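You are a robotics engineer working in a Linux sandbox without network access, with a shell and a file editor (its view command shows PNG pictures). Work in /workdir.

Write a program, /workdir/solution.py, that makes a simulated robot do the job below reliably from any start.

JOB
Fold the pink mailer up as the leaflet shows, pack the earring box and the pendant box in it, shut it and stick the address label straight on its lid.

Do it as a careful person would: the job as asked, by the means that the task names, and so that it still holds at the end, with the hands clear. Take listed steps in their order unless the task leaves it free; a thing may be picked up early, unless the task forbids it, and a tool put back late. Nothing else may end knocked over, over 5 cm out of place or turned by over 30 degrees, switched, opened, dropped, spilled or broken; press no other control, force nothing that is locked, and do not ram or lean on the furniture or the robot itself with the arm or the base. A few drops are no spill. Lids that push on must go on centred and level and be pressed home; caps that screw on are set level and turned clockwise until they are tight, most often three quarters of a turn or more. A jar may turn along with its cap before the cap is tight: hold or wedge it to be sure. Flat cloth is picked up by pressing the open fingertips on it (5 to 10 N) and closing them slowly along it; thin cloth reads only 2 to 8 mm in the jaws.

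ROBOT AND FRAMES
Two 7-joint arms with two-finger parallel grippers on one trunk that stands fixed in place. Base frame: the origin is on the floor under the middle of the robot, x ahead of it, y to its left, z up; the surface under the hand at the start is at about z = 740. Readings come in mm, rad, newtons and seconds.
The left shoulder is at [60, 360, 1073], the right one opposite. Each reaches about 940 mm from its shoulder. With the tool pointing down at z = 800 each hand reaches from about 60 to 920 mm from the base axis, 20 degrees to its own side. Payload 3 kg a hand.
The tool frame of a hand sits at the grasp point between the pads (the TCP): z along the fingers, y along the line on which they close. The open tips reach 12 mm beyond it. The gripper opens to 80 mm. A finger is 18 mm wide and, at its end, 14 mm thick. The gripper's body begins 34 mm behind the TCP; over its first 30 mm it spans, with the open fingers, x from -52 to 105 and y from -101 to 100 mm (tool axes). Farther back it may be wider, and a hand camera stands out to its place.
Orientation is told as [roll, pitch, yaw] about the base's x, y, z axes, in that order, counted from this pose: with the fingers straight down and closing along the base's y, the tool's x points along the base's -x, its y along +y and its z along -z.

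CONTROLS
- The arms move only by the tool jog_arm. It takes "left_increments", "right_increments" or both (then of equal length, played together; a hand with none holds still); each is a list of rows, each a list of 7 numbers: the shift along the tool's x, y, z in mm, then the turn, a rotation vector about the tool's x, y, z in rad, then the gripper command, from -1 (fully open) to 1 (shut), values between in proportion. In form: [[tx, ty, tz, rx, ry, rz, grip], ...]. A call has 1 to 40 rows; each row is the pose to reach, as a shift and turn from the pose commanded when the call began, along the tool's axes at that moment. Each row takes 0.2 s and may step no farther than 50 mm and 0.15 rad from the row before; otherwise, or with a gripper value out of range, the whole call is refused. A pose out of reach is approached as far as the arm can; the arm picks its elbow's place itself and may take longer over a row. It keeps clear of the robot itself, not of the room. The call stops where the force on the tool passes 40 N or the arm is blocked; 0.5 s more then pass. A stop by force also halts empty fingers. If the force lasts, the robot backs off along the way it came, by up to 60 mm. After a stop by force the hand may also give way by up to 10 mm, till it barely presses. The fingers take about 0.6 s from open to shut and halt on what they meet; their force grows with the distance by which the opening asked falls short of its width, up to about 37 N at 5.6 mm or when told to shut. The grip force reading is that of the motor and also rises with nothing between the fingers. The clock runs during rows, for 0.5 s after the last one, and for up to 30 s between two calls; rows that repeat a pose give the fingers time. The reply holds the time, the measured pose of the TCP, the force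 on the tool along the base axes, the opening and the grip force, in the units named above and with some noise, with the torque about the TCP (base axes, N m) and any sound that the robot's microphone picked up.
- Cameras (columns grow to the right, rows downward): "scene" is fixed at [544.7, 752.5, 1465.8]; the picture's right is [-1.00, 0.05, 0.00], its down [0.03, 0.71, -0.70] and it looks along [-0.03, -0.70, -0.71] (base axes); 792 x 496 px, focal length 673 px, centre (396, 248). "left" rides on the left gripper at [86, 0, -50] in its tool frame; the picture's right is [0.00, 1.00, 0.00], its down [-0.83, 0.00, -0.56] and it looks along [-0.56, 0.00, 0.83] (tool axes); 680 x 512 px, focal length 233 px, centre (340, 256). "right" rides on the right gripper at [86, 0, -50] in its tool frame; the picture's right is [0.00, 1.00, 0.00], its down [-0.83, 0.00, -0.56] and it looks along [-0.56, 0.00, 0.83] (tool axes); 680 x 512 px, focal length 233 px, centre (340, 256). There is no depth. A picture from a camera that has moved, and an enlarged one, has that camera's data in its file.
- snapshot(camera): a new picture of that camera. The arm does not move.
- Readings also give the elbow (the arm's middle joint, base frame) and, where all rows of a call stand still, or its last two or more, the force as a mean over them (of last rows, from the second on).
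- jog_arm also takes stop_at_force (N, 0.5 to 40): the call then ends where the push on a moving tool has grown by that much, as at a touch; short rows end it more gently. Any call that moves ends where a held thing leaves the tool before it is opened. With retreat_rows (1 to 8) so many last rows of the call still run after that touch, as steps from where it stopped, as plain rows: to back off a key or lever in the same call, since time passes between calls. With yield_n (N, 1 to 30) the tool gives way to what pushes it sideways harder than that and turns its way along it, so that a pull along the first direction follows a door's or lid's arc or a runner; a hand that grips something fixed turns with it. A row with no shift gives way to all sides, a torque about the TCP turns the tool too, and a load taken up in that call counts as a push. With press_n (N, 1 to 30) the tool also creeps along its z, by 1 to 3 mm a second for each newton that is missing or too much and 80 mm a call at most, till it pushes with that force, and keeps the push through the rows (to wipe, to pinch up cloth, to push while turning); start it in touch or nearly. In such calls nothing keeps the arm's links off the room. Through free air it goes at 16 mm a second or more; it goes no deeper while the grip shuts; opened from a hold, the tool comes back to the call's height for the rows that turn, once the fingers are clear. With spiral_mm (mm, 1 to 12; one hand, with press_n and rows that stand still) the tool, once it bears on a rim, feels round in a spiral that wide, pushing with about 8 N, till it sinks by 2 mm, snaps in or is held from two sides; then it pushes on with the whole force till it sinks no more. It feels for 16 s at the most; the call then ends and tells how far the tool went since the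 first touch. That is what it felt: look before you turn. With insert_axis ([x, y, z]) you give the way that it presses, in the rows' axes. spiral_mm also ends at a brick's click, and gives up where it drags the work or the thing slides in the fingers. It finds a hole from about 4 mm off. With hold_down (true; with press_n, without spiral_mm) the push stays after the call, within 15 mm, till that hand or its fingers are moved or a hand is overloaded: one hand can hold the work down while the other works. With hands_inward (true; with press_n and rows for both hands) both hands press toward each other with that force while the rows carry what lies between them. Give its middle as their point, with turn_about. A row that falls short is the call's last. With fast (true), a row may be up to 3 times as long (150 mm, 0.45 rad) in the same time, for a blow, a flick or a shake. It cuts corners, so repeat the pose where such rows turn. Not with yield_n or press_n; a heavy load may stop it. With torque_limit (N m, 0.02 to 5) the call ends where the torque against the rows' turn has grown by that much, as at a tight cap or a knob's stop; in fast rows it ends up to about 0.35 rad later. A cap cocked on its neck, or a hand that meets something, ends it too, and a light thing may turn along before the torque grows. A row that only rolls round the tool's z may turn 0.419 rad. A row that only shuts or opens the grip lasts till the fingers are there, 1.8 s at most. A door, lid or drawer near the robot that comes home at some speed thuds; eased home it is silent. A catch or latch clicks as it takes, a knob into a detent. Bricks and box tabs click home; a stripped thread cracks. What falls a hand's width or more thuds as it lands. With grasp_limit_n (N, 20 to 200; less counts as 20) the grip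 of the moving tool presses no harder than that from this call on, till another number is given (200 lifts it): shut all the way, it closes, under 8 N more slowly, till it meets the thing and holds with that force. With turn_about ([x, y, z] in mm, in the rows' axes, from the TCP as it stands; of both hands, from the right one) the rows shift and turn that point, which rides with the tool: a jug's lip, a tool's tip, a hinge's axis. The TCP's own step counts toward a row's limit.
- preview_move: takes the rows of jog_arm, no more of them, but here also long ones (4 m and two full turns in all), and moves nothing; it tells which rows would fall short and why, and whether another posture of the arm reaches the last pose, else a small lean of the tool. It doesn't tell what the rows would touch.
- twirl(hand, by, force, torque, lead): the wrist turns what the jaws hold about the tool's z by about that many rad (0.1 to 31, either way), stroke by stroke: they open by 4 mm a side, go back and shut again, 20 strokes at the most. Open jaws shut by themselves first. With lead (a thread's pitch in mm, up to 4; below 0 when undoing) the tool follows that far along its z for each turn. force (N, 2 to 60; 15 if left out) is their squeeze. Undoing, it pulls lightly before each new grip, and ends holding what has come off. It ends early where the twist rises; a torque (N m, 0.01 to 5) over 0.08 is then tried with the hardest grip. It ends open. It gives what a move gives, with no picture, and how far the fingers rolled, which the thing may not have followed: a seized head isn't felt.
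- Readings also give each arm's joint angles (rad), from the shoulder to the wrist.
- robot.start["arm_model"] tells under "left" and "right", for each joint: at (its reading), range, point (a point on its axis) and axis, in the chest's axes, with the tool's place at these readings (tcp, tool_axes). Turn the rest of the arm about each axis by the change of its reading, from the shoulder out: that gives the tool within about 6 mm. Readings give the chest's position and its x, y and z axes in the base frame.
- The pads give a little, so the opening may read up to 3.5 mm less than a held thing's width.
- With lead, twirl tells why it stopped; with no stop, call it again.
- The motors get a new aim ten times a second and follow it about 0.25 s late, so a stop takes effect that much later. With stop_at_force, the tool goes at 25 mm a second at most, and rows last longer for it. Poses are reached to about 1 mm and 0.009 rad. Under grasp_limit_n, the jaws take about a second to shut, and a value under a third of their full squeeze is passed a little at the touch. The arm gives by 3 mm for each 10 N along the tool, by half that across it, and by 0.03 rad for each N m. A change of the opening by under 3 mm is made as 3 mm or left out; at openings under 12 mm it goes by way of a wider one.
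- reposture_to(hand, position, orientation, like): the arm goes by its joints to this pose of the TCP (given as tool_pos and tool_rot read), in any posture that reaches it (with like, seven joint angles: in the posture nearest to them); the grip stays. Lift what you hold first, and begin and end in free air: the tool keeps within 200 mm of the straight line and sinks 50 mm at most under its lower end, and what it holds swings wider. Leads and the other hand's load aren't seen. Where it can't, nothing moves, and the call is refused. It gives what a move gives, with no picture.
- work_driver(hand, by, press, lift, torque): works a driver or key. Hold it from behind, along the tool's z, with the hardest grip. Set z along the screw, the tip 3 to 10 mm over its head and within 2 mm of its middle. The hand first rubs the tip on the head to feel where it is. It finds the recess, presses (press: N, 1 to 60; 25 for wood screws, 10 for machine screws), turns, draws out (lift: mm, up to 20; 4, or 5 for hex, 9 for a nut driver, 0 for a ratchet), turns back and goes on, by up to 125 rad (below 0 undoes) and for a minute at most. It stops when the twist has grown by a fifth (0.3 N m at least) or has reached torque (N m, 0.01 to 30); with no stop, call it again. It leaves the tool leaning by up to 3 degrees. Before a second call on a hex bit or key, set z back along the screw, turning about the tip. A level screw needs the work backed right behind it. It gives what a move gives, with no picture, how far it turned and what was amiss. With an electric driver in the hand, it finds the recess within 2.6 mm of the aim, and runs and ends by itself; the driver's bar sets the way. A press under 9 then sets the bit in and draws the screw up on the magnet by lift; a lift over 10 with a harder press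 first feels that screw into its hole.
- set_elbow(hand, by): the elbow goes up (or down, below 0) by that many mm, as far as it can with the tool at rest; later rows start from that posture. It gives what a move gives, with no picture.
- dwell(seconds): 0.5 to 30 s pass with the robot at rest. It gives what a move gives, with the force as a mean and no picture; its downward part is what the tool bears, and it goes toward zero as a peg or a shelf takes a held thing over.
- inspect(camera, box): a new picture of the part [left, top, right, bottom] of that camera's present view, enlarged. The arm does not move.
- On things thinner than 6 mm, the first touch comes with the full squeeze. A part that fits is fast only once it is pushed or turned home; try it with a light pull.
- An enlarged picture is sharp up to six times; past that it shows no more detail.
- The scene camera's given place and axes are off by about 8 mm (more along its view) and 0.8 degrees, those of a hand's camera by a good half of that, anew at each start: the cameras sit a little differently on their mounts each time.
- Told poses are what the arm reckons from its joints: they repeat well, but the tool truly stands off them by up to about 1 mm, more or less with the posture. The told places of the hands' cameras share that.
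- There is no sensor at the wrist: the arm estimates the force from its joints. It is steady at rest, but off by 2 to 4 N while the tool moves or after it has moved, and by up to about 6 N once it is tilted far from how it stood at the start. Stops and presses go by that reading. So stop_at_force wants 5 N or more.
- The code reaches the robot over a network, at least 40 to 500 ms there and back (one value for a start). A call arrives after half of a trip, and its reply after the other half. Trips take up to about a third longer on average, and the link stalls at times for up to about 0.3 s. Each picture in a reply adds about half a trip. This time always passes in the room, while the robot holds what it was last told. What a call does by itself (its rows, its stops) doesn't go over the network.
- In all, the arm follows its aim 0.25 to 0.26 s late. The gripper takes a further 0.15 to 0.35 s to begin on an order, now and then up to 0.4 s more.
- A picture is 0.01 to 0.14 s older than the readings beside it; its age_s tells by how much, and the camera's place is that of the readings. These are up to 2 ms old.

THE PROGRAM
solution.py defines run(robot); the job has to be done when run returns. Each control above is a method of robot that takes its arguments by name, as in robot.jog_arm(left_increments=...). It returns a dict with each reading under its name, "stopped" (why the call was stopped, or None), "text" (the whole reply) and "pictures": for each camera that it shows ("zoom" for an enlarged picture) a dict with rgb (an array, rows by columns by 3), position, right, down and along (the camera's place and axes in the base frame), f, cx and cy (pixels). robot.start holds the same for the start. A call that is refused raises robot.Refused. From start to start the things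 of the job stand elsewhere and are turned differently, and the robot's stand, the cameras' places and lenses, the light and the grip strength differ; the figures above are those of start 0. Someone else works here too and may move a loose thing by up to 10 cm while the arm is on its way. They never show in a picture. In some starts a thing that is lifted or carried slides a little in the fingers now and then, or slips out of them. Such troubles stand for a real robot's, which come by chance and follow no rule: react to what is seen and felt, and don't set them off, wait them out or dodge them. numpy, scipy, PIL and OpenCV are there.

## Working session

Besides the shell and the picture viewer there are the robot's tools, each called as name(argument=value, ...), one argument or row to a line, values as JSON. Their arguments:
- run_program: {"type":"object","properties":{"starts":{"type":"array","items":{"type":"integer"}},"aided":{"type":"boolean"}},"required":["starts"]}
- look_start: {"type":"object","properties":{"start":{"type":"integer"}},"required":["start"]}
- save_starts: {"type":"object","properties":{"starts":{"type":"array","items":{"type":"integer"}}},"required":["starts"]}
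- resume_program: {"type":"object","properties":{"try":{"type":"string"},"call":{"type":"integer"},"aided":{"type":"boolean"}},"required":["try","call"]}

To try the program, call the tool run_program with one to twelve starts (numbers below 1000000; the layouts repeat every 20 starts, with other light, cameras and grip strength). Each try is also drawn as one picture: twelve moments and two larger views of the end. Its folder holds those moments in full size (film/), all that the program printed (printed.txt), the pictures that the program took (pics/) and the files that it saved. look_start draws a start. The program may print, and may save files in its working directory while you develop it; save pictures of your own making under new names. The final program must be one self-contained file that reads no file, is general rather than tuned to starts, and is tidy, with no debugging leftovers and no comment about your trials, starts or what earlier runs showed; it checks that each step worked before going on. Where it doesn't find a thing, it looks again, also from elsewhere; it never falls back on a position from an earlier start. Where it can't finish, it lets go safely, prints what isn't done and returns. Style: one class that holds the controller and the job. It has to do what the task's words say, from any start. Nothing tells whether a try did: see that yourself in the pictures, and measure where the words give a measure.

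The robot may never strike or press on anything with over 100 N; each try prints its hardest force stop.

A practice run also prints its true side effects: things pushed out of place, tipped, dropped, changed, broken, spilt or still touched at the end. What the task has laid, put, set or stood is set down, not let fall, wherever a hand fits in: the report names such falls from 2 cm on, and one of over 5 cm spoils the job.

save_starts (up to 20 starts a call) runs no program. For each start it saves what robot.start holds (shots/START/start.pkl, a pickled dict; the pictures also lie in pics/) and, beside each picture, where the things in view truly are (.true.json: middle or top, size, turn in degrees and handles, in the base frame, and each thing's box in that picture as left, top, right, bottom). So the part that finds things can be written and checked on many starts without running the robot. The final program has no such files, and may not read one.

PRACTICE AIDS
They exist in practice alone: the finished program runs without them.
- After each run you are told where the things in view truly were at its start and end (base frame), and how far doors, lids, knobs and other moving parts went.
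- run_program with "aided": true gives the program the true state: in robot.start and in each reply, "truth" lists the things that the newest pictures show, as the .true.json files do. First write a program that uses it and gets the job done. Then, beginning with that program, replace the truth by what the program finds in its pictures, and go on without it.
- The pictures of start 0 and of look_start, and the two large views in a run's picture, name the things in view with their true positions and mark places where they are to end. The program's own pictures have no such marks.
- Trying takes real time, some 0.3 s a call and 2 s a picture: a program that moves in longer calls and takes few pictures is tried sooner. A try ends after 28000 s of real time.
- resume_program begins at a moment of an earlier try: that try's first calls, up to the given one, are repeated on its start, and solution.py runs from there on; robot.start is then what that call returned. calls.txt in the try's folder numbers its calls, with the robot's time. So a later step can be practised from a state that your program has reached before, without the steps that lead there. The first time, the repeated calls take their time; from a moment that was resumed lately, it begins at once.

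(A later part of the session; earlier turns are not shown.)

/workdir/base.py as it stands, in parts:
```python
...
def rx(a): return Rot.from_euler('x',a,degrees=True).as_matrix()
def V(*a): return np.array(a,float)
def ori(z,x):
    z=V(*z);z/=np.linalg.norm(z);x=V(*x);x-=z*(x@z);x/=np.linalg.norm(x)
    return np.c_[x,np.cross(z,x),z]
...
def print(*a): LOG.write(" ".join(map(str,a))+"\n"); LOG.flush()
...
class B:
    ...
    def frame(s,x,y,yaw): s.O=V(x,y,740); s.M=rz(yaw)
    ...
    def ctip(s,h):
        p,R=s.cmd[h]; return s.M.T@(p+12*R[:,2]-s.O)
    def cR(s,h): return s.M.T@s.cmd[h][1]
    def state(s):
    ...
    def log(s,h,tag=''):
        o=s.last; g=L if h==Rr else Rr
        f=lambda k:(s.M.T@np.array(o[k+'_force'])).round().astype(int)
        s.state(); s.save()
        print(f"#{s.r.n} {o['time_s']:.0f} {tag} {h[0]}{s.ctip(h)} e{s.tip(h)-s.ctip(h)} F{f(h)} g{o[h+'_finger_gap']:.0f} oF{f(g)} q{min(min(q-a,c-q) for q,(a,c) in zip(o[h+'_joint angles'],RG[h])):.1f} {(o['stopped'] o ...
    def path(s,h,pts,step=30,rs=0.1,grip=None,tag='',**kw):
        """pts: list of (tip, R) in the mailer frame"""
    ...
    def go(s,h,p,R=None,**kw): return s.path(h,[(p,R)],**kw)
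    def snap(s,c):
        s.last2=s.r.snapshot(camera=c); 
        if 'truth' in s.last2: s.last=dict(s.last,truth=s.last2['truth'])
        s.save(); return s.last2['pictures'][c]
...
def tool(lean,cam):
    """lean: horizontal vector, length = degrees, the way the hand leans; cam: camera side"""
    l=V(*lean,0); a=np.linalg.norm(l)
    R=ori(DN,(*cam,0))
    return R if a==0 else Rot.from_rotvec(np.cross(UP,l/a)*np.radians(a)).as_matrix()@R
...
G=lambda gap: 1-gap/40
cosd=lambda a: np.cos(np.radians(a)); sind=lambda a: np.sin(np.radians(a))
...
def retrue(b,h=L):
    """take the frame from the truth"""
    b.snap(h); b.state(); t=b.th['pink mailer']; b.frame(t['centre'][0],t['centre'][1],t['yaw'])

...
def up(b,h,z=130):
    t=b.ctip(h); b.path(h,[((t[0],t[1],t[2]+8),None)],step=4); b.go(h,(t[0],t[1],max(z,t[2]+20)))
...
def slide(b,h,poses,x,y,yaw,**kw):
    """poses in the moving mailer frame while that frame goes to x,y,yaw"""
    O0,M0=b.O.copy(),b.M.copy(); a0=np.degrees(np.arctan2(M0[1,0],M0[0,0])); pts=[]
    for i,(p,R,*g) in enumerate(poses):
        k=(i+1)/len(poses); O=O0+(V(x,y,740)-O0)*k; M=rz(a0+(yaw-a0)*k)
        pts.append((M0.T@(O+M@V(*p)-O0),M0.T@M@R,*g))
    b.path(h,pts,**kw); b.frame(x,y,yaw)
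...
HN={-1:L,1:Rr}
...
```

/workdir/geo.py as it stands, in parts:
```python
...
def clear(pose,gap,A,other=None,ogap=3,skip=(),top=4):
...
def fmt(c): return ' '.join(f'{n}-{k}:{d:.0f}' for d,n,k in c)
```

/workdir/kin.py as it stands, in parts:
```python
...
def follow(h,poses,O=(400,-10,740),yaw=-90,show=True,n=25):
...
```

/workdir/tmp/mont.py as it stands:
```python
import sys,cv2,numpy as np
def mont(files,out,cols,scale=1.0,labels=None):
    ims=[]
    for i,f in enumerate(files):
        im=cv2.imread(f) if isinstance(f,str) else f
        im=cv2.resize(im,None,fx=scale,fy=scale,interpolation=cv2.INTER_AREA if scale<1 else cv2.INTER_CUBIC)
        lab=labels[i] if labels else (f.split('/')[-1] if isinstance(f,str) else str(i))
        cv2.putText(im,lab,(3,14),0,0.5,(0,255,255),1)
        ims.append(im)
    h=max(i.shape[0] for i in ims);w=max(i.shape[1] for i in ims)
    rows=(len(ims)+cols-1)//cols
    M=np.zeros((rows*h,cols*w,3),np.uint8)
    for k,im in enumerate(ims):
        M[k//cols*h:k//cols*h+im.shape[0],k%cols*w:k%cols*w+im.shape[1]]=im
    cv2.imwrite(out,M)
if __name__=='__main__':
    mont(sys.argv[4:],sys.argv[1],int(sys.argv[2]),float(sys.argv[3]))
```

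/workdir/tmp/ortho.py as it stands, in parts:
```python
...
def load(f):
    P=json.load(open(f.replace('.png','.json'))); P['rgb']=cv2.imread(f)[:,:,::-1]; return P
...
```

```bash
cd /workdir && ./lg 200 | tail -32; cat runs/042_start17/log.txt | sed -e 's/M=\[\([0-9]*\)\.0, \(-*[0-9]*\)\.0, \([0-9]*\)\.0\],\(-*[0-9]*\)\.0/M=\1,\2,\3,\4/' -e 's/  */ /g' | cut -c1-200 | tail -8; tail -22 runs/042_start17/solution.py | head -18; cat geo.py kin.py
```

```text
#215 393 dwell r[187.7 0. 57.8] e[ 0.2 -0.1 0.7] F[3 1 1] g0 oF[-3 -5 14] q0.5 M=460,81,742,-105,0 fw=89 lfe=90 liw=98 low=90 lwt=82 rbe=85 riw=16 rlw=1 rwt=47
#216 395 r[232.7 0. 67.8] e[ 0.2 -0.3 0.1] F[-1 0 0] g0 oF[0 1 4] q0.4 M=460,80,742,-105,0 bw=89 fw=89 lfe=90 liw=98 low=90 lwt=82 riw=3 rwt=22
#217 396 r[232.7 0. 75.8] e[ 1.2 -0. -0.4] F[ 0 1 -1] g0 oF[ 0 -5 12] q0.4 M=459,80,742,-105,0 bw=89 fw=89 lfe=90 liw=98 low=90 lwt=82 riw=3 rwt=22
#218 397 r[232.7 0. 90. ] e[ 0.3 -0.4 0.1] F[-1 0 0] g0 oF[0 2 2] q0.3 M=460,80,742,-105,0 bw=89 fw=89 lfe=90 liw=98 low=90 lwt=82 riw=3 rlw=1 rwt=22
#219 397 r[232.7 0. 90. ] e[ 0.3 -0.4 0.1] F[-1 0 0] g0 oF[0 2 2] q0.3 M=459,80,742,-105,0 bw=89 fw=89 lfe=90 liw=98 low=90 lwt=82 riw=3 rlw=1 rwt=22
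#220 398 r[250.7 -5. 87.7] e[ 0.5 -0.6 0.2] F[0 1 0] g50 oF[ 2 -1 2] q0.3 M=460,80,742,-105,0 bw=89 fw=89 lfe=90 liw=98 low=90 lwt=83 rfe=86 riw=3 rwt=22
#221 399 r[250.7 -5. 17.7] e[ 0.2 -0.7 -0. ] F[0 0 0] g50 oF[ 1 -4 4] q0.4 M=460,80,742,-105,0 bw=89 fw=89 lfe=90 liw=98 low=90 lwt=83 riw=3 rwt=22
#222 401 touch r[242.7 -5. 17.7] e[ 0.2 -0.4 -0.1] F[1 2 0] g50 oF[ 0 -1 2] q0.4 M=460,80,742,-105,0 bw=89 fw=89 lfe=90 liw=98 low=90 lwt=83 riw=3 rwt=22
#223 403 (20, 35, 60) r[225. -5. 62.3] e[ 0.5 -0.2 0.1] F[ 2 1 -1] g60 oF[-1 0 1] q0.4 M=460,80,742,-105,0 bw=89 fw=89 lfe=90 liw=98 low=90 lwt=83 riw=10 row=9 rwt=37
#224 403 r[225. -5. 62.3] e[ 0.5 -0.2 0.1] F[ 2 1 -1] g60 oF[-1 0 1] q0.4 M=460,80,742,-105,0 bw=89 fw=89 lfe=90 liw=98 low=90 lwt=83 riw=10 row=9 rwt=37
#225 406 (45, 45, 70) r[179.2 -5. 98.3] e[0.6 0. 0.1] F[1 1 0] g71 oF[-3 -5 15] q0.4 M=460,80,742,-105,0 bw=89 fw=89 lfe=90 liw=98 low=90 lwt=83 riw=14 rlw=1 row=33 rwt=48
#226 406 r[179.2 -5. 98.3] e[0.6 0. 0.1] F[1 1 0] g71 oF[-3 -5 15] q0.4 M=460,80,742,-105,0 fw=89 lbe=90 lfe=90 liw=98 low=90 lwt=83 riw=14 rlw=1 row=33 rwt=48
#227 409 (70, 55, 70) r[126. -5. 105.2] e[ 0.8 0.4 -0. ] F[ 2 -1 1] g71 oF[-2 -4 4] q0.6 M=460,80,742,-105,0 fw=89 lbe=90 lfe=90 liw=97 low=90 lwt=83 rfe=87 riw=14 rlw=1 row=59 rwt=56
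#228 409 r[126. -5. 105.2] e[ 0.8 0.4 -0. ] F[ 2 -1 1] g71 oF[-2 -4 4] q0.6 M=460,80,742,-105,0 fw=89 lbe=90 lfe=90 liw=97 low=90 lwt=83 rfe=87 riw=14 rlw=1 row=59 rwt=56
#229 411 (90, 65, 70) r[86. -5. 89.6] e[ 0.9 -0.1 -0.1] F[0 1 2] g71 oF[ 0 -1 7] q0.6 M=460,80,742,-105,0 lbe=90 lfe=90 liw=97 low=90 lwt=83 rbe=88 rfe=88 riw=14 rlw=1 row=79 rwt=63
#230 411 r[86. -5. 89.6] e[ 0.9 -0.1 -0.1] F[0 1 2] g71 oF[ 0 -1 7] q0.6 M=460,80,742,-105,0 lbe=90 lfe=90 liw=97 low=90 lwt=83 rbe=88 rfe=88 riw=14 rlw=1 row=79 rwt=63
#231 412 (90, 90, 70) r[79.8 -5. 68.7] e[ 0.7 -0. 0.1] F[0 0 2] g71 oF[ 1 -2 1] q0.6 M=460,80,742,-105,0 lbe=90 lfe=90 liw=97 low=90 lwt=83 rbe=88 rfe=89 riw=14 rlw=1 row=80 rwt=83
#232 412 r[79.8 -5. 68.7] e[ 0.7 -0. 0.1] F[0 0 2] g71 oF[ 1 -2 1] q0.6 M=460,80,742,-105,0 lbe=90 lfe=90 liw=97 low=90 lwt=83 rbe=88 rfe=89 riw=14 rlw=1 row=80 rwt=83
#233 414 (90, 110, 60) r[75.5 -5. 56.3] e[ 0.1 -0. 2. ] F[ 3 -1 6] g60 oF[-1 0 -1] q0.6 M=460,80,742,-105,0 lbe=90 lfe=90 liw=97 low=90 lwt=83 rbe=88 rfe=88 riw=27 rlw=1 row=78 rwt=84
#234 414 r[75.5 -5. 56.3] e[ 0.1 -0. 2. ] F[ 3 -1 6] g60 oF[-1 0 -1] q0.6 M=460,81,741,-105,0 lbe=90 lfe=90 liw=97 low=90 lwt=83 rbe=88 rfe=88 riw=27 rlw=1 row=78 rwt=84
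#235 415 (90, 130, 45) r[72.8 -5. 44.9] e[-0.1 -0.2 2.7] F[0 1 8] g46 oF[2 0 2] q0.6 M=459,80,742,-105,0 fw=89 lbe=90 lfe=90 liw=97 low=90 lwt=84 rbe=89 rfe=89 riw=72 row=82 rwt=55
#236 415 r[72.8 -5. 44.9] e[-0.1 -0.2 2.7] F[0 1 8] g46 oF[2 0 2] q0.6 M=459,80,742,-105,0 fw=89 lbe=90 lfe=90 liw=97 low=90 lwt=84 rbe=89 rfe=89 riw=72 row=82 rwt=55
#237 416 (90, 150, 30) r[73.5 -5. 36. ] e[ 0. -0.2 1. ] F[-1 0 1] g30 oF[ 1 -1 8] q0.6 M=459,80,741,-105,0 fw=89 lbe=90 lfe=90 liw=97 low=90 lwt=84 rbe=89 rfe=89 riw=73 row=88 rwt=75
#238 416 r[73.5 -5. 36. ] e[ 0. -0.2 1. ] F[-1 0 1] g30 oF[ 1 -1 8] q0.6 M=459,80,742,-105,0 fw=89 lbe=90 lfe=90 liw=97 low=90 lwt=84 rbe=89 rfe=89 riw=72 row=88 rwt=76
#239 418 (90, 165, 20) r[76.2 -5. 31.4] e[-0. -0.3 0.6] F[-2 1 2] g20 oF[1 0 2] q0.5 M=459,80,742,-105,0 fw=89 lbe=90 lfe=90 liw=96 low=90 lwt=84 rbe=89 rfe=89 riw=78 row=89 rwt=86
#240 418 r[76.2 -5. 31.4] e[-0. -0.3 0.6] F[-2 1 2] g20 oF[1 0 2] q0.5 M=459,80,742,-105,0 fw=89 lbe=90 lfe=90 liw=96 low=90 lwt=84 rbe=89 rfe=89 riw=78 row=89 rwt=86
#241 420 squeeze r[79.7 -5. 29. ] e[ 0.1 -0.1 2. ] F[-3 1 6] g9 oF[ 0 -1 4] q0.5 M=459,79,741,-105,0 fw=89 lbe=90 lfe=90 liw=96 low=90 lwt=84 rbe=90 rfe=90 riw=111 row=90 rwt=69
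#242 420 r[79.7 -5. 29. ] e[ 0.1 -0.1 2. ] F[-3 1 6] g9 oF[ 0 -1 4] q0.5 M=459,79,742,-105,0 fw=89 lbe=90 lfe=90 liw=96 low=90 lwt=84 rbe=90 rfe=90 riw=111 row=90 rwt=69
#243 422 open r[79.7 -5. 29. ] e[ 0. -0.5 2.2] F[-2 1 0] g30 oF[ 2 -1 2] q0.5 M=459,80,742,-105,0 fw=89 lbe=90 lfe=90 liw=96 low=90 lwt=84 rbe=89 rfe=89 riw=94 row=88 rwt=68
#244 423 r[79.7 -5. 37. ] e[0.3 0.5 0.3] F[-1 2 0] g30 oF[3 0 1] q0.5 M=459,79,742,-105,0 fw=89 lbe=90 lfe=90 liw=96 low=90 lwt=84 rbe=89 rfe=89 riw=92 row=88 rwt=66
#245 424 r[ 79.7 -5. 150. ] e[ 0.4 -0.3 0.1] F[ 0 1 -1] g30 oF[ 1 -1 3] q0.7 M=459,80,742,-105,0 fw=89 lbe=90 lfe=90 liw=96 low=90 lwt=84 riw=60 rlw=1
#246 424 r[ 79.7 -5. 150. ] e[ 0.4 -0.3 0.1] F[ 0 1 -1] g30 oF[ 1 -1 3] q0.7 M=459,80,742,-105,0 fw=89 lfe=90 liw=96 low=90 lwt=84 riw=60 rlw=1 rwt=45
#161 308 down l[-79. -8. 22.] e[1.4 0. 7.4] F[ 2 -4 18] g17 oF[-1 0 4] q0.7 M=501,33,741,-84,0 fw=86 lbe=89 lfe=89 liw=87 low=89 lwt=81 rbe=46 rfe=86 rlw=1 row=1
#162 310 down l[-79. -8. 17.] e[ 1.5 0.5 10.3] F[ 2 -6 26] g17 oF[-1 0 4] q0.7 M=501,33,741,-84,0 fw=86 lbe=90 lfe=89 liw=88 low=90 lwt=80 rbe=46 rfe=86 rlw=1 row=1
#163 312 squeeze l[-79. -8. 17.] e[-0.2 0.9 8.4] F[-1 -6 26] g9 oF[1 1 4] q0.7 M=501,31,741,-83,0 lbe=90 lfe=90 liw=100 low=90 lwt=81 rbe=46 rfe=86 rlw=1 row=1 heard: click, click
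#165 312 l[-79. -8. 17.] e[-0.2 0.9 8.4] F[-1 -6 26] g9 oF[1 1 4] q0.7 M=501,31,741,-83,0 lbe=90 lfe=90 liw=100 low=90 lwt=81 rbe=46 rfe=86 rlw=1 row=1 heard: click, click
#166 314 open l[-79. -8. 17.] e[-0. 1. 8.4] F[ 0 -2 0] g30 oF[1 0 4] q0.7 M=501,31,742,-83,0 fw=88 lbe=90 lfe=90 liw=98 low=90 lwt=81 rbe=46 rfe=86 rlw=1 row=1
#167 315 l[-79. -8. 25.] e[-0.9 0. -0.2] F[1 0 1] g30 oF[2 0 4] q0.7 M=501,31,742,-83,0 lbe=90 lfe=90 liw=98 low=90 lwt=81 rbe=46 rfe=86 rlw=1 row=1
#168 317 l[-79. -8. 150.] e[ 0.1 -0.7 0.2] F[ 0 -3 -1] g30 oF[2 0 4] q0.6 M=501,31,742,-83,0 bw=89 lwt=81 rbe=46 rfe=86 rlw=1 row=1
#170 317 l[-79. -8. 150.] e[ 0.1 -0.7 0.2] F[ 0 -3 -1] g30 oF[2 0 4] q0.6 M=501,31,742,-83,0 bw=89 lwt=81 rbe=46 rfe=86 rlw=1 row=1
def st_push(b,sg=-1,lam=24):
    h=HN[sg]; ph1=lambda al: wallpt(al,62)-8*uv(90-lam) if al<90-lam else wallpt(al,54)
    S=lambda po,gap,l: sidepose(sg,po,gap,l)
    p,R,g=S(ph1(50)+V(10,0),80,lam)
    b.go(h,p+V(sg*20,0,70),R,grip=g); b.go(h,p+V(sg*3,0,10)); b.go(h,p,step=4)
    b.path(h,[S(ph1(a),80,lam) for a in np.linspace(48,90,15)],tag='ph1'); b.snap(h); b.log(h)
    K=[(54,80,lam),(54,52,lam),(46,48,lam-5),(36,44,10),(30,34,4),(27,22,0)]
    for k0,k1 in zip(K,K[1:]):
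        b.path(h,[S(wallpt(90,r),gap,l) for r,gap,l in np.linspace(k0,k1,6)[1:]],tag=str(k1)); b.snap(h); b.log(h)
def run0(robot):
    b=B(robot)
    st_bear(b,-1); st_curl(b,-1); K,kw=st_hook(b,-1); st_unhook(b,-1,K,kw)
    st_raise(b); retrue(b,L); st_push(b)
    b.go(L,(-79,-8,28),tool((0,0),(0,-1)),grip=G(14),step=2); b.snap(L); b.log(L)
    for z in (22,17):
        b.go(L,(-79,-8,z),step=1,tag='down'); 
    b.path(L,[(b.ctip(L),None)]*3,grip=1,tag='squeeze'); b.snap(L); b.snap(Rr); b.log(L)
    b.path(L,[(b.ctip(L),None)]*3,grip=G(30),tag='open'); up(b,L,150); b.snap(L); b.snap('scene'); b.log(L)
from kin import *
# hand boxes in tool axes from the TIP: (x0,x1,y0,y1,depth0,depth1)
def hand(gap):
    g=gap/2
    return dict(body=(-21,21,-101,101,46,117),black=(-52,-20,-18,18,56,94),cam=(78,114,-14,14,62,98),brk=(20,80,-14,14,72,110),wrist=(-48,48,-48,48,124,260),
      f1=(-9,9,g,g+14,0,20),f2=(-9,9,-g-14,-g,0,20),k1=(-10,10,g,g+26,28,46),k2=(-10,10,-g-26,-g,28,46))
def sdf(P,pose,bx):
    t,R=pose; q=(P-t)@R; q=q*[1,1,-1]; c=V(bx[0]+bx[1],bx[2]+bx[3],bx[4]+bx[5])/2; e=V(bx[1]-bx[0],bx[3]-bx[2],bx[5]-bx[4])/2
    d=np.abs(q-c)-e
    if bx[4]==124: d=np.c_[np.hypot(q[:,0],q[:,1])-50,d[:,2]]
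    return np.linalg.norm(np.maximum(d,0),axis=1)+np.minimum(d.max(1),0)
def surf(pose,bx,st=6):
    t,R=pose; ax=[np.linspace(bx[2*i],bx[2*i+1],int((bx[2*i+1]-bx[2*i])/st)+2) for i in range(3)]
    q=np.stack(np.meshgrid(*ax,indexing='ij'),-1); m=np.zeros(q.shape[:3],bool); m[[0,-1]]=m[:,[0,-1]]=m[:,:,[0,-1]]=True
    q=q[m]
    if bx[4]==124: q[:,:2]*=(50/np.maximum(50,np.hypot(q[:,0],q[:,1])))[:,None]
    return t+(q*[1,1,-1])@R.T
def fill(poly,st=4):
    p=np.array(poly,float); e=np.concatenate([np.linspace(a,b,int(np.linalg.norm(b-a)/2)+2) for a,b in zip(p,np.roll(p,-1,0))])
    g=np.stack(np.meshgrid(np.arange(p[:,0].min(),p[:,0].max(),st),np.arange(p[:,1].min(),p[:,1].max(),st)),-1).reshape(-1,2)
    g=g[[cv2.pointPolygonTest(p.astype('f'),tuple(map(float,x)),False)>0 for x in g]]
    return np.c_[np.r_[e,g],np.zeros(len(e)+len(g))]
mir=lambda P:[(-x,y) for x,y in P]
rect=lambda a,b,c,d:[(a,c),(b,c),(b,d),(a,d)]
flp=lambda P:[(x,-y) for x,y in P]
EAR=[(80,58),(130,58),(130,100),(105,112.5),(80,115)]; WING=[(73,120),(90,124),(105,136),(125,166),(125,199),(73,218)]
PAN=dict(base=(None,None,None,rect(-83,83,-54.4,54.4)),fw=('base',(0,-54.4),(-1,0),rect(-80,80,-116,-54.4)),bw=('base',(0,54.4),(1,0),rect(-80,80,54.4,116)),
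  l=('bw',(0,116),(1,0),rect(-73,73,116,221)),tf=('l',(0,221),(1,0),[(-68,221),(68,221),(68,258),(50,275),(-50,275),(-68,258)]))
for k,sg,f in(('r',1,lambda P:P),('l',-1,mir)):
    ax=(0,-sg)
    PAN[k+'fe']=('fw',(80*sg,0),ax,f(flp(EAR))); PAN[k+'be']=('bw',(80*sg,0),ax,f(EAR)); PAN[k+'lw']=('l',(73*sg,0),ax,f(WING))
    PAN[k+'ow']=('base',(83*sg,0),ax,f(rect(83,144,-56,56))); PAN[k+'wt']=(k+'ow',(144*sg,0),ax,f(rect(144,150.7,-52,52)))
    PAN[k+'iw']=(k+'wt',(150.7*sg,0),ax,f([(150.7,-52),(210.2,-49),(210.2,49),(150.7,52)]))
PTS={k:fill(v[3]) for k,v in PAN.items()}
def tf(k,A):
    par,c,ax,_=PAN[k]
    if par is None: return np.eye(3),V(0,0,1.5)
    R,p=tf(par,A); Q=rod(V(*ax,0),np.radians(A.get(k,0))); c=V(*c,0)
    return R@Q,p+R@(c-Q@c)
def card(A): return {k:PTS[k]@tf(k,A)[0].T+tf(k,A)[1] for k in PAN}
def clear(pose,gap,A,other=None,ogap=3,skip=(),top=4):
    C=card(A); out=[]
    for n,bx in hand(gap).items():
        for k,P in C.items():
            if n[0]=='f' and k in skip or n[0]=='k' and k in skip and False: continue
            out.append((sdf(P,pose,bx).min()-1.5,n,k))
        S=surf(pose,bx)
        if n[0]!='f': out.append((S[:,2].min(),n,'table'))
        if other is not None:
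            for m,ob in hand(ogap).items(): out.append((sdf(S,other,ob).min(),n,'other '+m))
    out=[o for o in sorted(out) if not(o[1][0]=='k' and o[2] in skip and o[0]>-1.6)]
    return out[:top]
def fmt(c): return ' '.join(f'{n}-{k}:{d:.0f}' for d,n,k in c)
import pickle,numpy as np
from scipy.spatial.transform import Rotation as Rot
RESUME=None
exec(open('/workdir/base.py').read().replace('LOG=open("log.txt","w")','').replace('def print(','def print_('))
AM=pickle.load(open('/workdir/shots/17/start.pkl','rb'))['arm_model']; CH=V(0,0,1073)
def rod(a,t):
    K=np.array([[0,-a[2],a[1]],[a[2],0,-a[0]],[-a[1],a[0],0]]); return np.eye(3)+np.sin(t)*K+(1-np.cos(t))*K@K
def fk(h,q):
    m=AM[h]; R=np.eye(3); p=np.zeros(3); A=[];P=[]
    for i in range(7):
        a=V(*m['axis'][i]); a/=np.linalg.norm(a); c=V(*m['point'][i])
        A.append(R@a); P.append(R@c+p+CH); Q=rod(a,q[i]-m['at'][i]); p=R@(c-Q@c)+p; R=R@Q
    return R@V(*m['tcp'])+p+CH,R@np.array(m['tool_axes']).T,np.array(A),np.array(P)
def ik(h,p,R,q,n=40,center=.3):
    rg=np.array(AM[h]['range']); q=q.copy()
    for k in range(n):
        x,Q,A,P=fk(h,q); e=np.r_[(p-x)/300,Rot.from_matrix(R@Q.T).as_rotvec()]
        J=np.r_[np.cross(A,x-P).T/300,A.T]; Ji=J.T@np.linalg.inv(J@J.T+1e-4*np.eye(6))
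        g=np.exp(-(q-rg[:,0])/.25)-np.exp(-(rg[:,1]-q)/.25)
        dq=Ji@e+(np.eye(7)-Ji@J)@g*center*(k<n-5)
        q=np.clip(q+dq*min(1,.3/max(1e-9,np.abs(dq).max())),rg[:,0],rg[:,1])
    return q,np.linalg.norm(e),np.minimum(q-rg[:,0],rg[:,1]-q)
def follow(h,poses,O=(400,-10,740),yaw=-90,show=True,n=25):
    M=rz(yaw); q=V(*AM[h]['at']); x,Q,_,_=fk(h,q); out=[]
    for j,(t,R) in enumerate(poses):
        R=M@R; p=V(*O)+M@V(*t)-12*R[:,2]
        a,b=split(h,Q),split(h,R); m=int(np.linalg.norm(b-a)/.3)+1
        for k in range(1,m+1): q,e,mg=ik(h,x+(p-x)*k/m,join(a+(b-a)*k/m),q,n)
        x,Q=p,R; out.append(mg.min() if e<.01 else -e)
        if show: print(j,q.round(2),'err %.3f margin %.2f j%d'%(e,mg.min(),mg.argmin()+1),'yaw %.0f'%np.degrees(b[3]))
    return out
np.set_printoptions(precision=2)
```

View /workdir/start0/pics/000_scene.png

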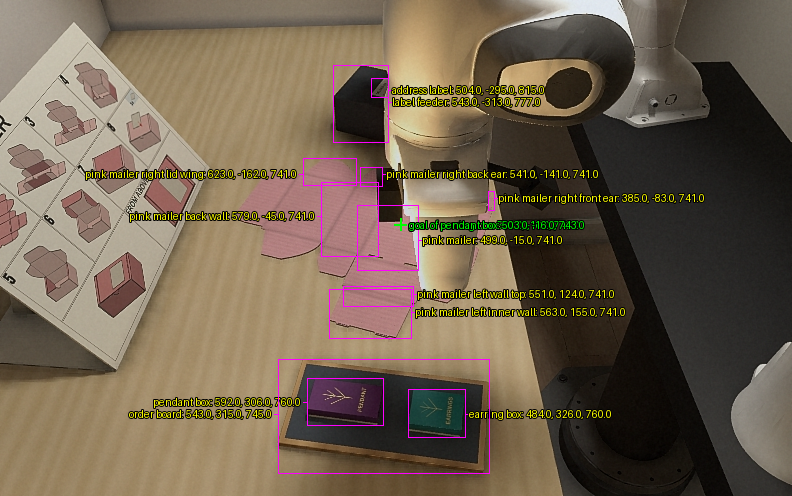

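```bash
cd /workdir && cat > /tmp/x.py <<'E'
def run(robot):
    b=B(robot); D=tool((0,0),(0,-1)); h=Rr
    b.go(h,(78.5,-5,29),D,grip=G(16),step=2); b.snap(h); b.log(h)
    for z in (22,17):
        b.go(h,(79,-5,z),step=1.5,tag='down'); b.snap(h); b.log(h)
    b.path(h,[(b.ctip(h),None)]*3,grip=1,tag='squeeze'); b.snap(h); b.log(h)
    b.path(h,[(b.ctip(h),None)]*3,grip=G(30),tag='open'); up(b,h,150); b.snap(h); b.log(h)
    b.path(L,[(b.ctip(L),None)]*3,grip=G(30),tag='open'); up(b,L,150); b.go(L,(-250,0,200),D); b.go(h,(0,100,260),rx(-34)@D); b.snap(h); b.log(h); b.snap('scene')
E
./mk 44 240
```

```text
(no output)
```

resume_program(
  try="044_start17",
  call=240,
  aided=true,
)

```text
start 17: the program ran to its end; ended at 437 s after 19 calls; force stops 0; side effects: none; picture: runs/045_start17/film.png
truly, at the start (base frame, mm): pink mailer middle [478.0, -8.0, 741.0], turned -93.0 degrees; earring box middle [499.0, 317.0, 760.0], turned -87.0 degrees; pink mailer inside top [482.0, -8.0, 743.0], turned -93.0 degrees; pendant box middle [609.0, 323.0, 760.0], turned -87.0 degrees; address label middle [530.0, -325.0, 815.0], turned -87.0 degrees; order board middle [559.0, 320.0, 745.0], turned -87.0 degrees; label feeder middle [573.0, -323.0, 777.0], turned -87.0 degrees; pink mailer right lid wing middle [642.0, -110.0, 741.0], turned to 0.0 degrees (shut 90.0, open 0.0); pink mailer right back ear middle [557.0, -115.0, 741.0], turned to 0.0 degrees (shut 90.0, open 0.0); pink mailer left inner wall middle [486.0, 173.0, 741.0], turned to 0.0 degrees (shut 90.0, open 0.0); pink mailer right inner wall middle [470.0, -189.0, 741.0], turned to 0.0 degrees (shut 90.0, open 0.0); pink mailer right wall top middle [472.0, -156.0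, 741.0], turned to 0.0 degrees (shut 90.0, open 0.0); pink mailer right outer wall middle [473.0, -122.0, 741.0], turned to -0.0 degrees (shut 90.0, open 0.0); pink mailer lid middle [645.0, -15.0, 741.0], turned to -0.0 degrees (shut 90.0, open 0.0); pink mailer left wall top middle [485.0, 140.0, 741.0], turned to 0.0 degrees (shut 90.0, open 0.0); pink mailer back wall middle [563.0, -12.0, 741.0], turned to -0.0 degrees (shut 90.0, open 0.0)
truly, at the end (base frame, mm): pink mailer middle [458.0, 79.0, 741.0], turned -104.0 degrees; earring box middle [499.0, 317.0, 760.0], turned -87.0 degrees; pink mailer inside top [462.0, 78.0, 743.0], turned -104.0 degrees; pendant box middle [609.0, 323.0, 760.0], turned -87.0 degrees; address label middle [530.0, -325.0, 815.0], turned -87.0 degrees; pink mailer tuck flap middle [513.0, 65.0, 934.0], turned to 0.0 degrees (shut 90.0, open 0.0); pink mailer lid middle [512.0, 66.0, 855.0], turned to -0.1 degrees (shut 90.0, open 0.0); pink mailer right lid wing middle [488.0, -26.0, 855.0], turned to 0.6 degrees (shut 90.0, open 0.0); pink mailer left lid wing middle [535.0, 157.0, 855.0], turned to 0.0 degrees (shut 90.0, open 0.0); order board middle [559.0, 320.0, 745.0], turned -87.0 degrees; pink mailer left wall top middle [477.0, 157.0, 803.0], turned to 83.9 degrees (shut 90.0, open 0.0); pink mailer back wall middle [510.0, 66.0, 772.0], turned to 89.2 degrees (shut 90.0, open 0.0); pink mailer left outer wall middle [478.0, 160.0, 772.0], turned to 89.6 degrees (shut 90.0, open 0.0); pink mailer right wall top middle [438.0, 2.0, 803.0], turned to 79.9 degrees (shut 90.0, open 0.0); pink mailer left inner wall middle [476.0, 153.0, 773.0], turned to 95.3 degrees (shut 90.0, open 0.0); pink mailer left front ear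 middle [448.0, 165.0, 771.0], turned to 89.5 degrees (shut 90.0, open 0.0)
truly, parts that move: pink mailer right lid wing turns from 90 (shut) to 0 (open) degrees: 0 at the start, 0 to 0.6 on the way, 0.6 at the end; pink mailer right back ear turns from 90 (shut) to 0 (open) degrees: 0 at the start, 0 to 89.5 on the way, 89.5 at the end; pink mailer left inner wall turns from 90 (shut) to 0 (open) degrees: 0 at the start, 0 to 99.4 on the way, 95.3 at the end; pink mailer right inner wall turns from 90 (shut) to 0 (open) degrees: 0 at the start, 0 to 100.1 on the way, 99.4 at the end; pink mailer right wall top turns from 90 (shut) to 0 (open) degrees: 0 at the start, -0.1 to 85.7 on the way, 79.9 at the end; pink mailer right outer wall turns from 90 (shut) to 0 (open) degrees: -0 at the start, -0 to 89.9 on the way, 89.6 at the end; pink mailer lid turns from 90 (shut) to 0 (open) degrees: -0 at the start, -0.3 to -0 on the way, -0.1 at the end; pink mailer left wall top turns from 90 (shut) to 0 (open) degrees: 0 at the start, 0 to 84 on the way, 83.9 at the end
```

```bash
cd /workdir && ./lg 220; ls runs/045*/pics
```

```text
/workdir/runs/045_start17/
#241 419 r[78.5 -5. 29. ] e[-0.8 -0.2 2.2] F[-4 0 5] g16 oF[3 0 2] q0.5 M=459,79,741,-105,0 fw=89 lbe=90 lfe=90 liw=96 low=90 lwt=84 rbe=89 rfe=89 riw=87 row=89 rwt=81
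#242 419 r[78.5 -5. 29. ] e[-0.8 -0.2 2.2] F[-4 0 5] g16 oF[3 0 2] q0.5 M=459,79,741,-105,0 fw=89 lbe=90 lfe=90 liw=96 low=90 lwt=84 rbe=89 rfe=89 riw=87 row=89 rwt=81
#243 421 down r[79. -5. 22.] e[-1.9 0.5 6. ] F[-2 0 12] g17 oF[ 2 -1 6] q0.5 M=459,79,741,-105,0 fw=89 lbe=90 lfe=90 liw=96 low=90 lwt=84 rbe=89 rfe=89 riw=87 row=89 rwt=81
#244 421 r[79. -5. 22.] e[-1.9 0.5 6. ] F[-2 0 12] g17 oF[ 2 -1 6] q0.5 M=459,79,741,-105,0 fw=89 lbe=90 lfe=90 liw=96 low=90 lwt=84 rbe=89 rfe=89 riw=87 row=89 rwt=81
#245 422 down r[79. -5. 17.] e[-2.3 0.4 7.8] F[-2 0 17] g18 oF[ 2 -1 5] q0.5 M=459,79,741,-105,0 fw=89 lbe=90 lfe=90 liw=96 low=90 lwt=84 rbe=89 rfe=89 riw=87 row=89 rwt=81
#246 422 r[79. -5. 17.] e[-2.3 0.4 7.8] F[-2 0 17] g18 oF[ 2 -1 5] q0.5 M=459,79,741,-105,0 fw=89 lbe=90 lfe=90 liw=96 low=90 lwt=84 rbe=89 rfe=89 riw=87 row=89 rwt=81
#247 424 squeeze r[79. -5. 17.] e[0.1 0.8 6. ] F[ 3 1 18] g9 oF[ 0 -3 4] q0.5 M=459,80,742,-105,0 fw=89 lbe=90 lfe=90 liw=97 low=90 lwt=84 rbe=90 rfe=90 riw=100 row=90 rwt=80 heard: click, click
#248 424 r[79. -5. 17.] e[0.1 0.8 6. ] F[ 3 1 18] g9 oF[ 0 -3 4] q0.5 M=459,80,742,-105,0 fw=89 lbe=90 lfe=90 liw=97 low=90 lwt=84 rbe=90 rfe=90 riw=100 row=90 rwt=80 heard: click, click
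#249 426 open r[79. -5. 17.] e[0.4 0.6 6. ] F[0 1 0] g30 oF[ 0 -2 2] q0.5 M=459,80,742,-105,0 fw=89 lbe=90 lfe=90 liw=97 low=90 lwt=84 rbe=90 rfe=90 riw=99 row=90 rwt=80
#250 427 r[79. -5. 25.] e[ 0.3 -0.3 -0.4] F[0 2 0] g30 oF[-1 -1 2] q0.5 M=459,80,742,-105,0 fw=89 lbe=90 lfe=90 liw=97 low=90 lwt=84 rbe=90 rfe=90 riw=99 row=90 rwt=80
#251 429 r[ 79. -5. 150.] e[ 1.3 0.1 -0.1] F[0 2 0] g30 oF[ 0 -1 0] q0.7 M=459,80,742,-105,0 fw=89 lbe=90 lfe=90 liw=97 low=90 lwt=84 rlw=1 rwt=80
#252 429 r[ 79. -5. 150.] e[ 1.3 0.1 -0.1] F[0 2 0] g30 oF[ 0 -1 0] q0.7 M=459,80,742,-105,0 bw=89 fw=89 lfe=90 liw=97 low=90 lwt=84 rlw=1 rwt=80
#253 431 open l[-81.4 -36.2 35.5] e[ 0.5 0.1 -0.3] F[ 0 -1 1] g30 oF[0 1 0] q0.3 M=459,80,741,-105,0 bw=89 fw=89 lfe=90 liw=95 low=90 lwt=84 rlw=1 rwt=80
#254 432 l[-81.4 -36.2 43.5] e[ 0.4 -0.3 -0.3] F[ 0 -3 -1] g30 oF[0 1 0] q0.3 M=459,80,741,-105,0 bw=89 fw=89 lfe=90 liw=95 low=90 lwt=84 rlw=1 rwt=80
#255 433 l[-81.4 -36.2 150. ] e[ 0.2 0.1 -0.3] F[ 0 -1 1] g30 oF[1 1 0] q0.3 M=459,80,741,-105,0 lfe=90 liw=95 lwt=84 rfe=90 riw=99 rlw=1 row=90 rwt=80
#256 435 l[-250. -0. 200.] e[ 0.3 -0.4 0.1] F[ 1 -1 0] g30 oF[ 0 1 -1] q0.6 M=459,80,741,-105,0 bw=89 fw=89 lwt=84 rbe=90 rfe=90 riw=99 rlw=1 row=90 rwt=80
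#257 437 r[ -0. 100. 260.] e[ 0.6 -0.2 1.1] F[0 1 0] g30 oF[ 1 -2 1] q0.9 M=458,79,741,-104,0 bw=89 lfe=90 liw=95 low=90 lwt=84 rlw=1 rwt=80
#258 437 r[ -0. 100. 260.] e[ 0.6 -0.2 1.1] F[0 1 0] g30 oF[ 1 -2 1] q0.9 M=458,79,741,-104,0 bw=89 lfe=90 liw=95 low=90 lwt=84 rlw=1 rwt=80
281_right.json
281_right.png
283_right.json
283_right.png
285_right.json
285_right.png
287_right.json
287_right.png
289_right.json
289_right.png
293_right.json
293_right.png
300_right.json
300_right.png
301_scene.json
301_scene.png
```

```bash
cd /workdir; python3 tmp/mont.py tmp/m.png 2 1 runs/045*/pics/300_right.png runs/045*/pics/301_scene.png; cat shots/17/pics/000_scene.true.json | python3 -c "
import json,sys
d=json.load(sys.stdin)
for t in (d['things'] if isinstance(d,dict) else d): print(t)"
```

```text
{'name': 'pink mailer', 'centre': [478.0, -8.0, 741.0], 'size': [166.0, 108.0, 3.0], 'yaw': -93.0, 'tilt': 0, 'foot_top_z': [740.0, 743.0], 'box': [339, 244, 427, 322]}
{'name': 'earring box', 'centre': [499.0, 317.0, 760.0], 'size': [48.0, 62.0, 18.0], 'yaw': -87.0, 'tilt': 0, 'foot_top_z': [751.0, 769.0], 'box': [231, 338, 267, 376]}
{'name': 'pink mailer inside', 'top': [482.0, -8.0, 743.0], 'size': [122.0, 81.0], 'yaw': -93.0}
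{'name': 'pendant box', 'centre': [609.0, 323.0, 760.0], 'size': [44.0, 85.0, 18.0], 'yaw': -87.0, 'tilt': 0, 'foot_top_z': [751.0, 769.0], 'box': [213, 294, 242, 338]}
{'name': 'address label', 'centre': [530.0, -325.0, 815.0], 'size': [60.0, 80.0, 0.0], 'yaw': -87.0, 'tilt': 0, 'foot_top_z': [814.0, 816.0], 'box': [465, 159, 508, 199]}
{'name': 'order board', 'centre': [559.0, 320.0, 745.0], 'size': [120.0, 240.0, 11.0], 'yaw': -87.0, 'tilt': 0, 'foot_top_z': [740.0, 751.0], 'box': [212, 276, 290, 399]}
{'name': 'label feeder', 'centre': [573.0, -323.0, 777.0], 'size': [120.0, 118.0, 75.0], 'yaw': -87.0, 'tilt': 0, 'foot_top_z': [740.0, 815.0], 'box': [435, 142, 507, 208]}
{'name': 'pink mailer right lid wing', 'centre': [642.0, -110.0, 741.0], 'handles': [[651.0, -132.0, 741.0]], 'moves': 'turns', 'axis': [-1.0, 0.04, 0.0], 'pivot': [641.0, -87.0, 741.0], 'now': 0.0, 'shut_open': [90.0, 0.0], 'box': [363, 189, 392, 225]}
{'name': 'pink mailer right back ear', 'centre': [557.0, -115.0, 741.0], 'handles': [[552.0, -133.0, 741.0]], 'moves': 'turns', 'axis': [-1.0, 0.04, 0.0], 'pivot': [560.0, -92.0, 741.0], 'now': 0.0, 'shut_open': [90.0, 0.0], 'box': [388, 220, 417, 244]}
{'name': 'pink mailer left inner wall', 'centre': [486.0, 173.0, 741.0], 'handles': [[487.0, 195.0, 741.0]], 'moves': 'turns', 'axis': [1.0, -0.04, 0.0], 'pivot': [485.0, 143.0, 741.0], 'now': 0.0, 'shut_open': [90.0, 0.0], 'box': [291, 298, 336, 351]}
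{'name': 'pink mailer right inner wall', 'centre': [470.0, -189.0, 741.0], 'handles': [[469.0, -211.0, 741.0]], 'moves': 'turns', 'axis': [-1.0, 0.04, 0.0], 'pivot': [471.0, -159.0, 741.0], 'now': 0.0, 'shut_open': [90.0, 0.0], 'box': [427, 219, 472, 267]}
{'name': 'pink mailer right wall top', 'centre': [472.0, -156.0, 741.0], 'moves': 'turns', 'axis': [-1.0, 0.04, 0.0], 'pivot': [472.0, -152.0, 741.0], 'now': 0.0, 'shut_open': [90.0, 0.0], 'box': [425, 231, 451, 268]}
{'name': 'pink mailer right outer wall', 'centre': [473.0, -122.0, 741.0], 'moves': 'turns', 'axis': [-1.0, 0.04, 0.0], 'pivot': [474.0, -91.0, 741.0], 'now': -0.0, 'shut_open': [90.0, 0.0], 'box': [402, 231, 450, 283]}
{'name': 'pink mailer lid', 'centre': [645.0, -15.0, 741.0], 'moves': 'turns', 'axis': [-0.04, -1.0, 0.0], 'pivot': [593.0, -13.0, 741.0], 'now': -0.0, 'shut_open': [90.0, 0.0], 'box': [308, 191, 384, 257]}
{'name': 'pink mailer left wall top', 'centre': [485.0, 140.0, 741.0], 'moves': 'turns', 'axis': [1.0, -0.04, 0.0], 'pivot': [484.0, 136.0, 741.0], 'now': 0.0, 'shut_open': [90.0, 0.0], 'box': [314, 297, 338, 338]}
{'name': 'pink mailer back wall', 'centre': [563.0, -12.0, 741.0], 'moves': 'turns', 'axis': [-0.04, -1.0, 0.0], 'pivot': [532.0, -10.0, 741.0], 'now': -0.0, 'shut_open': [90.0, 0.0], 'box': [327, 224, 400, 281]}
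```

View /workdir/tmp/m.png

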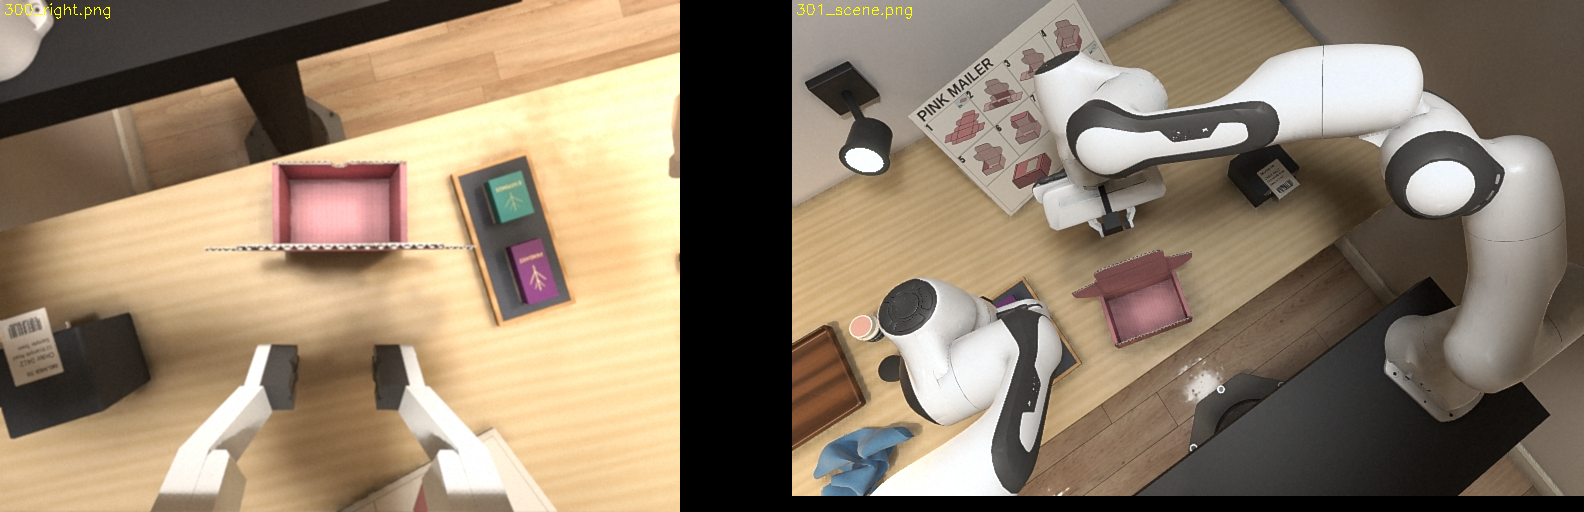

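```bash
cd /workdir && cat >> base.py <<'E'
def sweep(H,e1,e2,a,r,R,half=14):
    """closed fingertip on the outer face of a flap at angle a; H on the hinge, e1 flat direction, e2 fold direction"""
    q=V(*e1)*cosd(a)+V(*e2)*sind(a); n=V(*e1)*sind(a)-V(*e2)*cosd(a)
    return V(*H)+q*r+n*(1.5+9*abs(R[:,0]@n)+half*abs(R[:,1]@n)),R
def wingpose(sg,f,tilt=30,z=122,r=36,cam=1,p0=-15,p1=30):
    psi=np.interp(f,[0,160],[p0,p1]); d=V(sg*cosd(psi)*cosd(tilt),-sind(psi)*cosd(tilt),sind(tilt))
    return sweep((sg*73,55,z),(sg,0,0),(0,-1,0),f,r,ori(-d,(0,0,cam)))
def tuckpose(a,u=35):
    return sweep((u,55,168),(0,0,1),(0,-1,0),a,np.interp(a,[0,90,130],[36,36,44]),tool((8,0),(1,0)))
def corner(out=0,t=55):
    d=V(-sind(t),0,cosd(t)); return V(-60,55,146)+d*out,ori(-d,(-1,0,0))
def straddle(th,a=114,gap=43,lean=None,u=0):
    half=(180-a)/2; C=V(u,55-105*sind(th),63+105*cosd(th)); l=th-half
    d=V(0,-sind(l),cosd(l)); h=(gap/2)/np.tan(np.radians(half))-1.5/sind(half)
    return C-d*h,ori(-d,(1,0,0))
E
cat > /tmp/k.py <<'E'
from geo import *
A0=dict(fw=90,bw=90,lfe=90,rfe=90,lbe=90,rbe=90,low=90,row=90,lwt=82,rwt=82,liw=98,riw=98)
O=(520,0,740)
print('corner',fmt(clear(corner(),3,A0,skip=('l','llw'))), follow(L,[corner(60),corner()],O,show=False))
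for a in (0,45,90,130): print('tuck',a,fmt(clear(tuckpose(a),0,dict(A0,tf=a),corner(),3,skip=('tf',))))
print(np.round(follow(Rr,[tuckpose(a) for a in (0,45,90,130)],O,show=False),2))
D=tool((0,0),(0,-1))
for cam in (1,-1):
 for tilt in (25,35,45):
  for sg in (1,-1):
    k='rlw' if sg>0 else 'llw'; H=(V(-sg*79.7,-35,35.5),rx(15)@D)
    P=[wingpose(sg,f,tilt,cam=cam) for f in (0,45,90,130,160)]
    print(cam,tilt,sg,np.round(follow(HN[sg],P,O,show=False),2))
    if sg>0:
      for f,p in zip((0,45,90,130,160),P): print('   ',f,fmt(clear(p,0,dict(A0,tf=76,**{k:f}),H,9,skip=(k,))))
print('straddle',np.round(follow(Rr,[straddle(t) for t in (0,20,40,68)],O,show=False),2))
for t in (0,30,68): print(t,straddle(t)[0],fmt(clear(straddle(t),43,dict(A0,tf=114,l=t,rlw=95,llw=95),skip=('tf','l'))))
E
./k
```

```text
corner body-llw:2 f2-tf:3 f1-tf:3 k2-tf:8 [np.float64(0.8227337018931298), np.float64(0.8825082098885484)]
tuck 0 body-tf:24 f1-l:33 f2-l:37 black-tf:39
tuck 45 f2-l:31 f1-l:35 body-tf:38 f2-rlw:45
tuck 90 f2-l:20 k2-l:29 f1-l:34 f2-rlw:35
tuck 130 k2-l:14 body-tf:22 body-l:22 f2-l:25
[1.06 0.95 0.87 0.85]
1 25 1 [ 1.08  0.84 -1.34 -1.21 -1.08]
    0 body-rlw:24 f2-l:34 f1-l:34 black-rlw:47
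    45 f1-l:29 f2-l:33 body-rlw:34 f1-tf:51
    90 f1-l:20 f2-l:33 k1-l:34 body-rlw:39
    130 f1-l:17 k1-l:20 body-tf:26 body-l:29
    160 body-other body:6 f1-l:9 k1-l:11 body-tf:16
1 25 -1 [ 1.08  0.84 -1.34 -1.21 -1.08]
1 35 1 [ 1.04  0.82 -2.03 -2.04 -1.05]
    0 body-rlw:22 f2-l:33 f1-l:33 black-rlw:45
    45 f1-l:29 body-rlw:31 f2-l:33 f1-tf:51
    90 f1-l:20 k1-l:32 f2-l:33 body-rlw:35
    130 f1-l:18 k1-l:18 body-tf:18 body-rlw:23
    160 body-other body:6 body-tf:8 f1-l:9 k1-l:10
1 35 -1 [ 1.04  0.82 -2.03 -2.02 -1.05]
1 45 1 [1.01 0.81 0.16 0.67 0.66]
    0 body-rlw:20 f2-l:31 f1-l:32 black-rlw:41
    45 body-rlw:28 f1-l:28 f2-l:32 k1-l:47
    90 f1-l:20 k1-l:28 body-rlw:31 body-tf:32
    130 body-tf:10 k1-l:15 body-l:16 body-rlw:16
    160 body-tf:-1 body-l:5 body-rlw:6 body-other body:7
1 45 -1 [1.01 0.81 0.16 0.67 0.66]
-1 25 1 [1.07 0.84 0.71 0.7  0.52]
    0 body-rlw:24 f1-l:34 black-rlw:34 f2-l:34
    45 f2-l:29 f1-l:33 body-rlw:34 black-rlw:44
    90 f2-l:20 f1-l:33 k2-l:34 body-rlw:39
    130 f2-l:17 k2-l:20 black-tf:21 body-tf:26
    160 body-other body:6 black-tf:7 f2-l:9 k2-l:11
-1 25 -1 [1.08 0.84 0.71 0.69 0.52]
-1 35 1 [1.03 0.82 0.71 0.73 0.6 ]
    0 body-rlw:22 black-rlw:32 f1-l:33 f2-l:33
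    45 f2-l:29 body-rlw:31 f1-l:33 black-rlw:41
    90 f2-l:20 k2-l:32 f1-l:33 black-tf:34
    130 black-tf:15 f2-l:18 k2-l:18 body-tf:18
    160 black-tf:2 body-other body:6 body-tf:8 f2-l:9
-1 35 -1 [1.04 0.82 0.71 0.72 0.61]
-1 45 1 [0.99 0.8  0.72 0.76 0.79]
    0 body-rlw:20 f1-l:31 black-rlw:32 f2-l:32
    45 body-rlw:28 f2-l:28 f1-l:32 black-rlw:38
    90 f2-l:20 black-tf:26 k2-l:28 body-rlw:31
    130 black-tf:9 body-tf:10 k2-l:15 body-l:16
    160 black-tf:-2 body-tf:-1 body-l:5 body-rlw:6
-1 45 -1 [1.   0.81 0.72 0.75 0.82]
straddle [0.96 1.15 0.85 0.8 ]
0 [  0.    38.47 142.54] body-tf:14 body-l:14 black-tf:24 black-l:24
30 [  0.     0.91 123.62] body-tf:14 body-l:14 black-tf:24 black-l:24
68 [  0.   -24.94  77.47] f1-fw:-5 body-tf:14 body-l:14 k1-fw:21
```

```bash
cd /workdir && python3 - <<'E'
s=open('base.py').read()
s=s.replace("def wingpose(sg,f,tilt=30,z=122,r=36,cam=1,p0=-15,p1=30):\n","def wingpose(sg,f,z=122,r=36,cam=-1,p0=-15,p1=25):\n    tilt=np.interp(f,[0,90,160],[55,47,26])\n")
s+='''
def st_pack(b,name,u,v=2):
    D=tool((0,0),(0,-1)); h=L
    O,M=b.O.copy(),b.M.copy(); t=b.th[name]; b.frame(t['centre'][0],t['centre'][1],t['yaw']); w=t['size'][0]
    b.go(h,(0,-4,150),D,grip=G(w+22)); b.go(h,(0,-4,40)); b.go(h,(0,-4,18),step=8)
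    b.path(h,[(b.ctip(h),None)]*2,grip=1,grasp_limit_n=20,tag='grasp'); b.go(h,(0,-4,30),step=4); b.go(h,(0,-4,130)); b.snap(h); b.log(h)
    g=b.last[h+'_finger_gap']; b.O,b.M=O,M
    b.go(h,(u-20,v-30,120),D); b.go(h,(u,v-4,100),D,step=10); b.go(h,(u,v-4,35),step=10); b.go(h,(u,v-4,22),step=3,tag='in'); b.snap(h)
    b.path(h,[(b.ctip(h),None)]*3,grip=G(w+3),grasp_limit_n=200,tag='open'); b.snap(h); b.go(h,(u,v-4,110),step=15); b.go(h,(u-60,v-30,130)); b.snap(h); b.log(h)
    print(b.th[name]['centre'],b.M.T@(V(*b.th[name]['centre'])-b.O),b.th[name]['yaw'],b.th[name]['tilt'])
'''
open('base.py','w').write(s)
E
cat > /tmp/x.py <<'E'
def run(robot):
    b=B(robot); D=tool((0,0),(0,-1)); h=Rr
    b.go(Rr,(280,-40,200),D)
    p,R=b.ctip(L),b.cR(L)
    slide(b,L,[(p+V(0,0,2.5),R)]*12,520,30,-90,tag='carry'); b.go(L,p,step=1)
    b.path(L,[(b.ctip(L),None)]*3,grip=G(30),tag='open'); up(b,L,150); b.go(L,(-250,0,200),D); b.snap(L); b.state(); retrue(b,Rr); b.log(L)
    st_pack(b,'pendant box',25,4); st_pack(b,'earring box',-24,4); b.go(L,(-250,0,200),D); b.snap('scene'); b.log(L)
E
./mk 45 252
```

```text
(no output)
```

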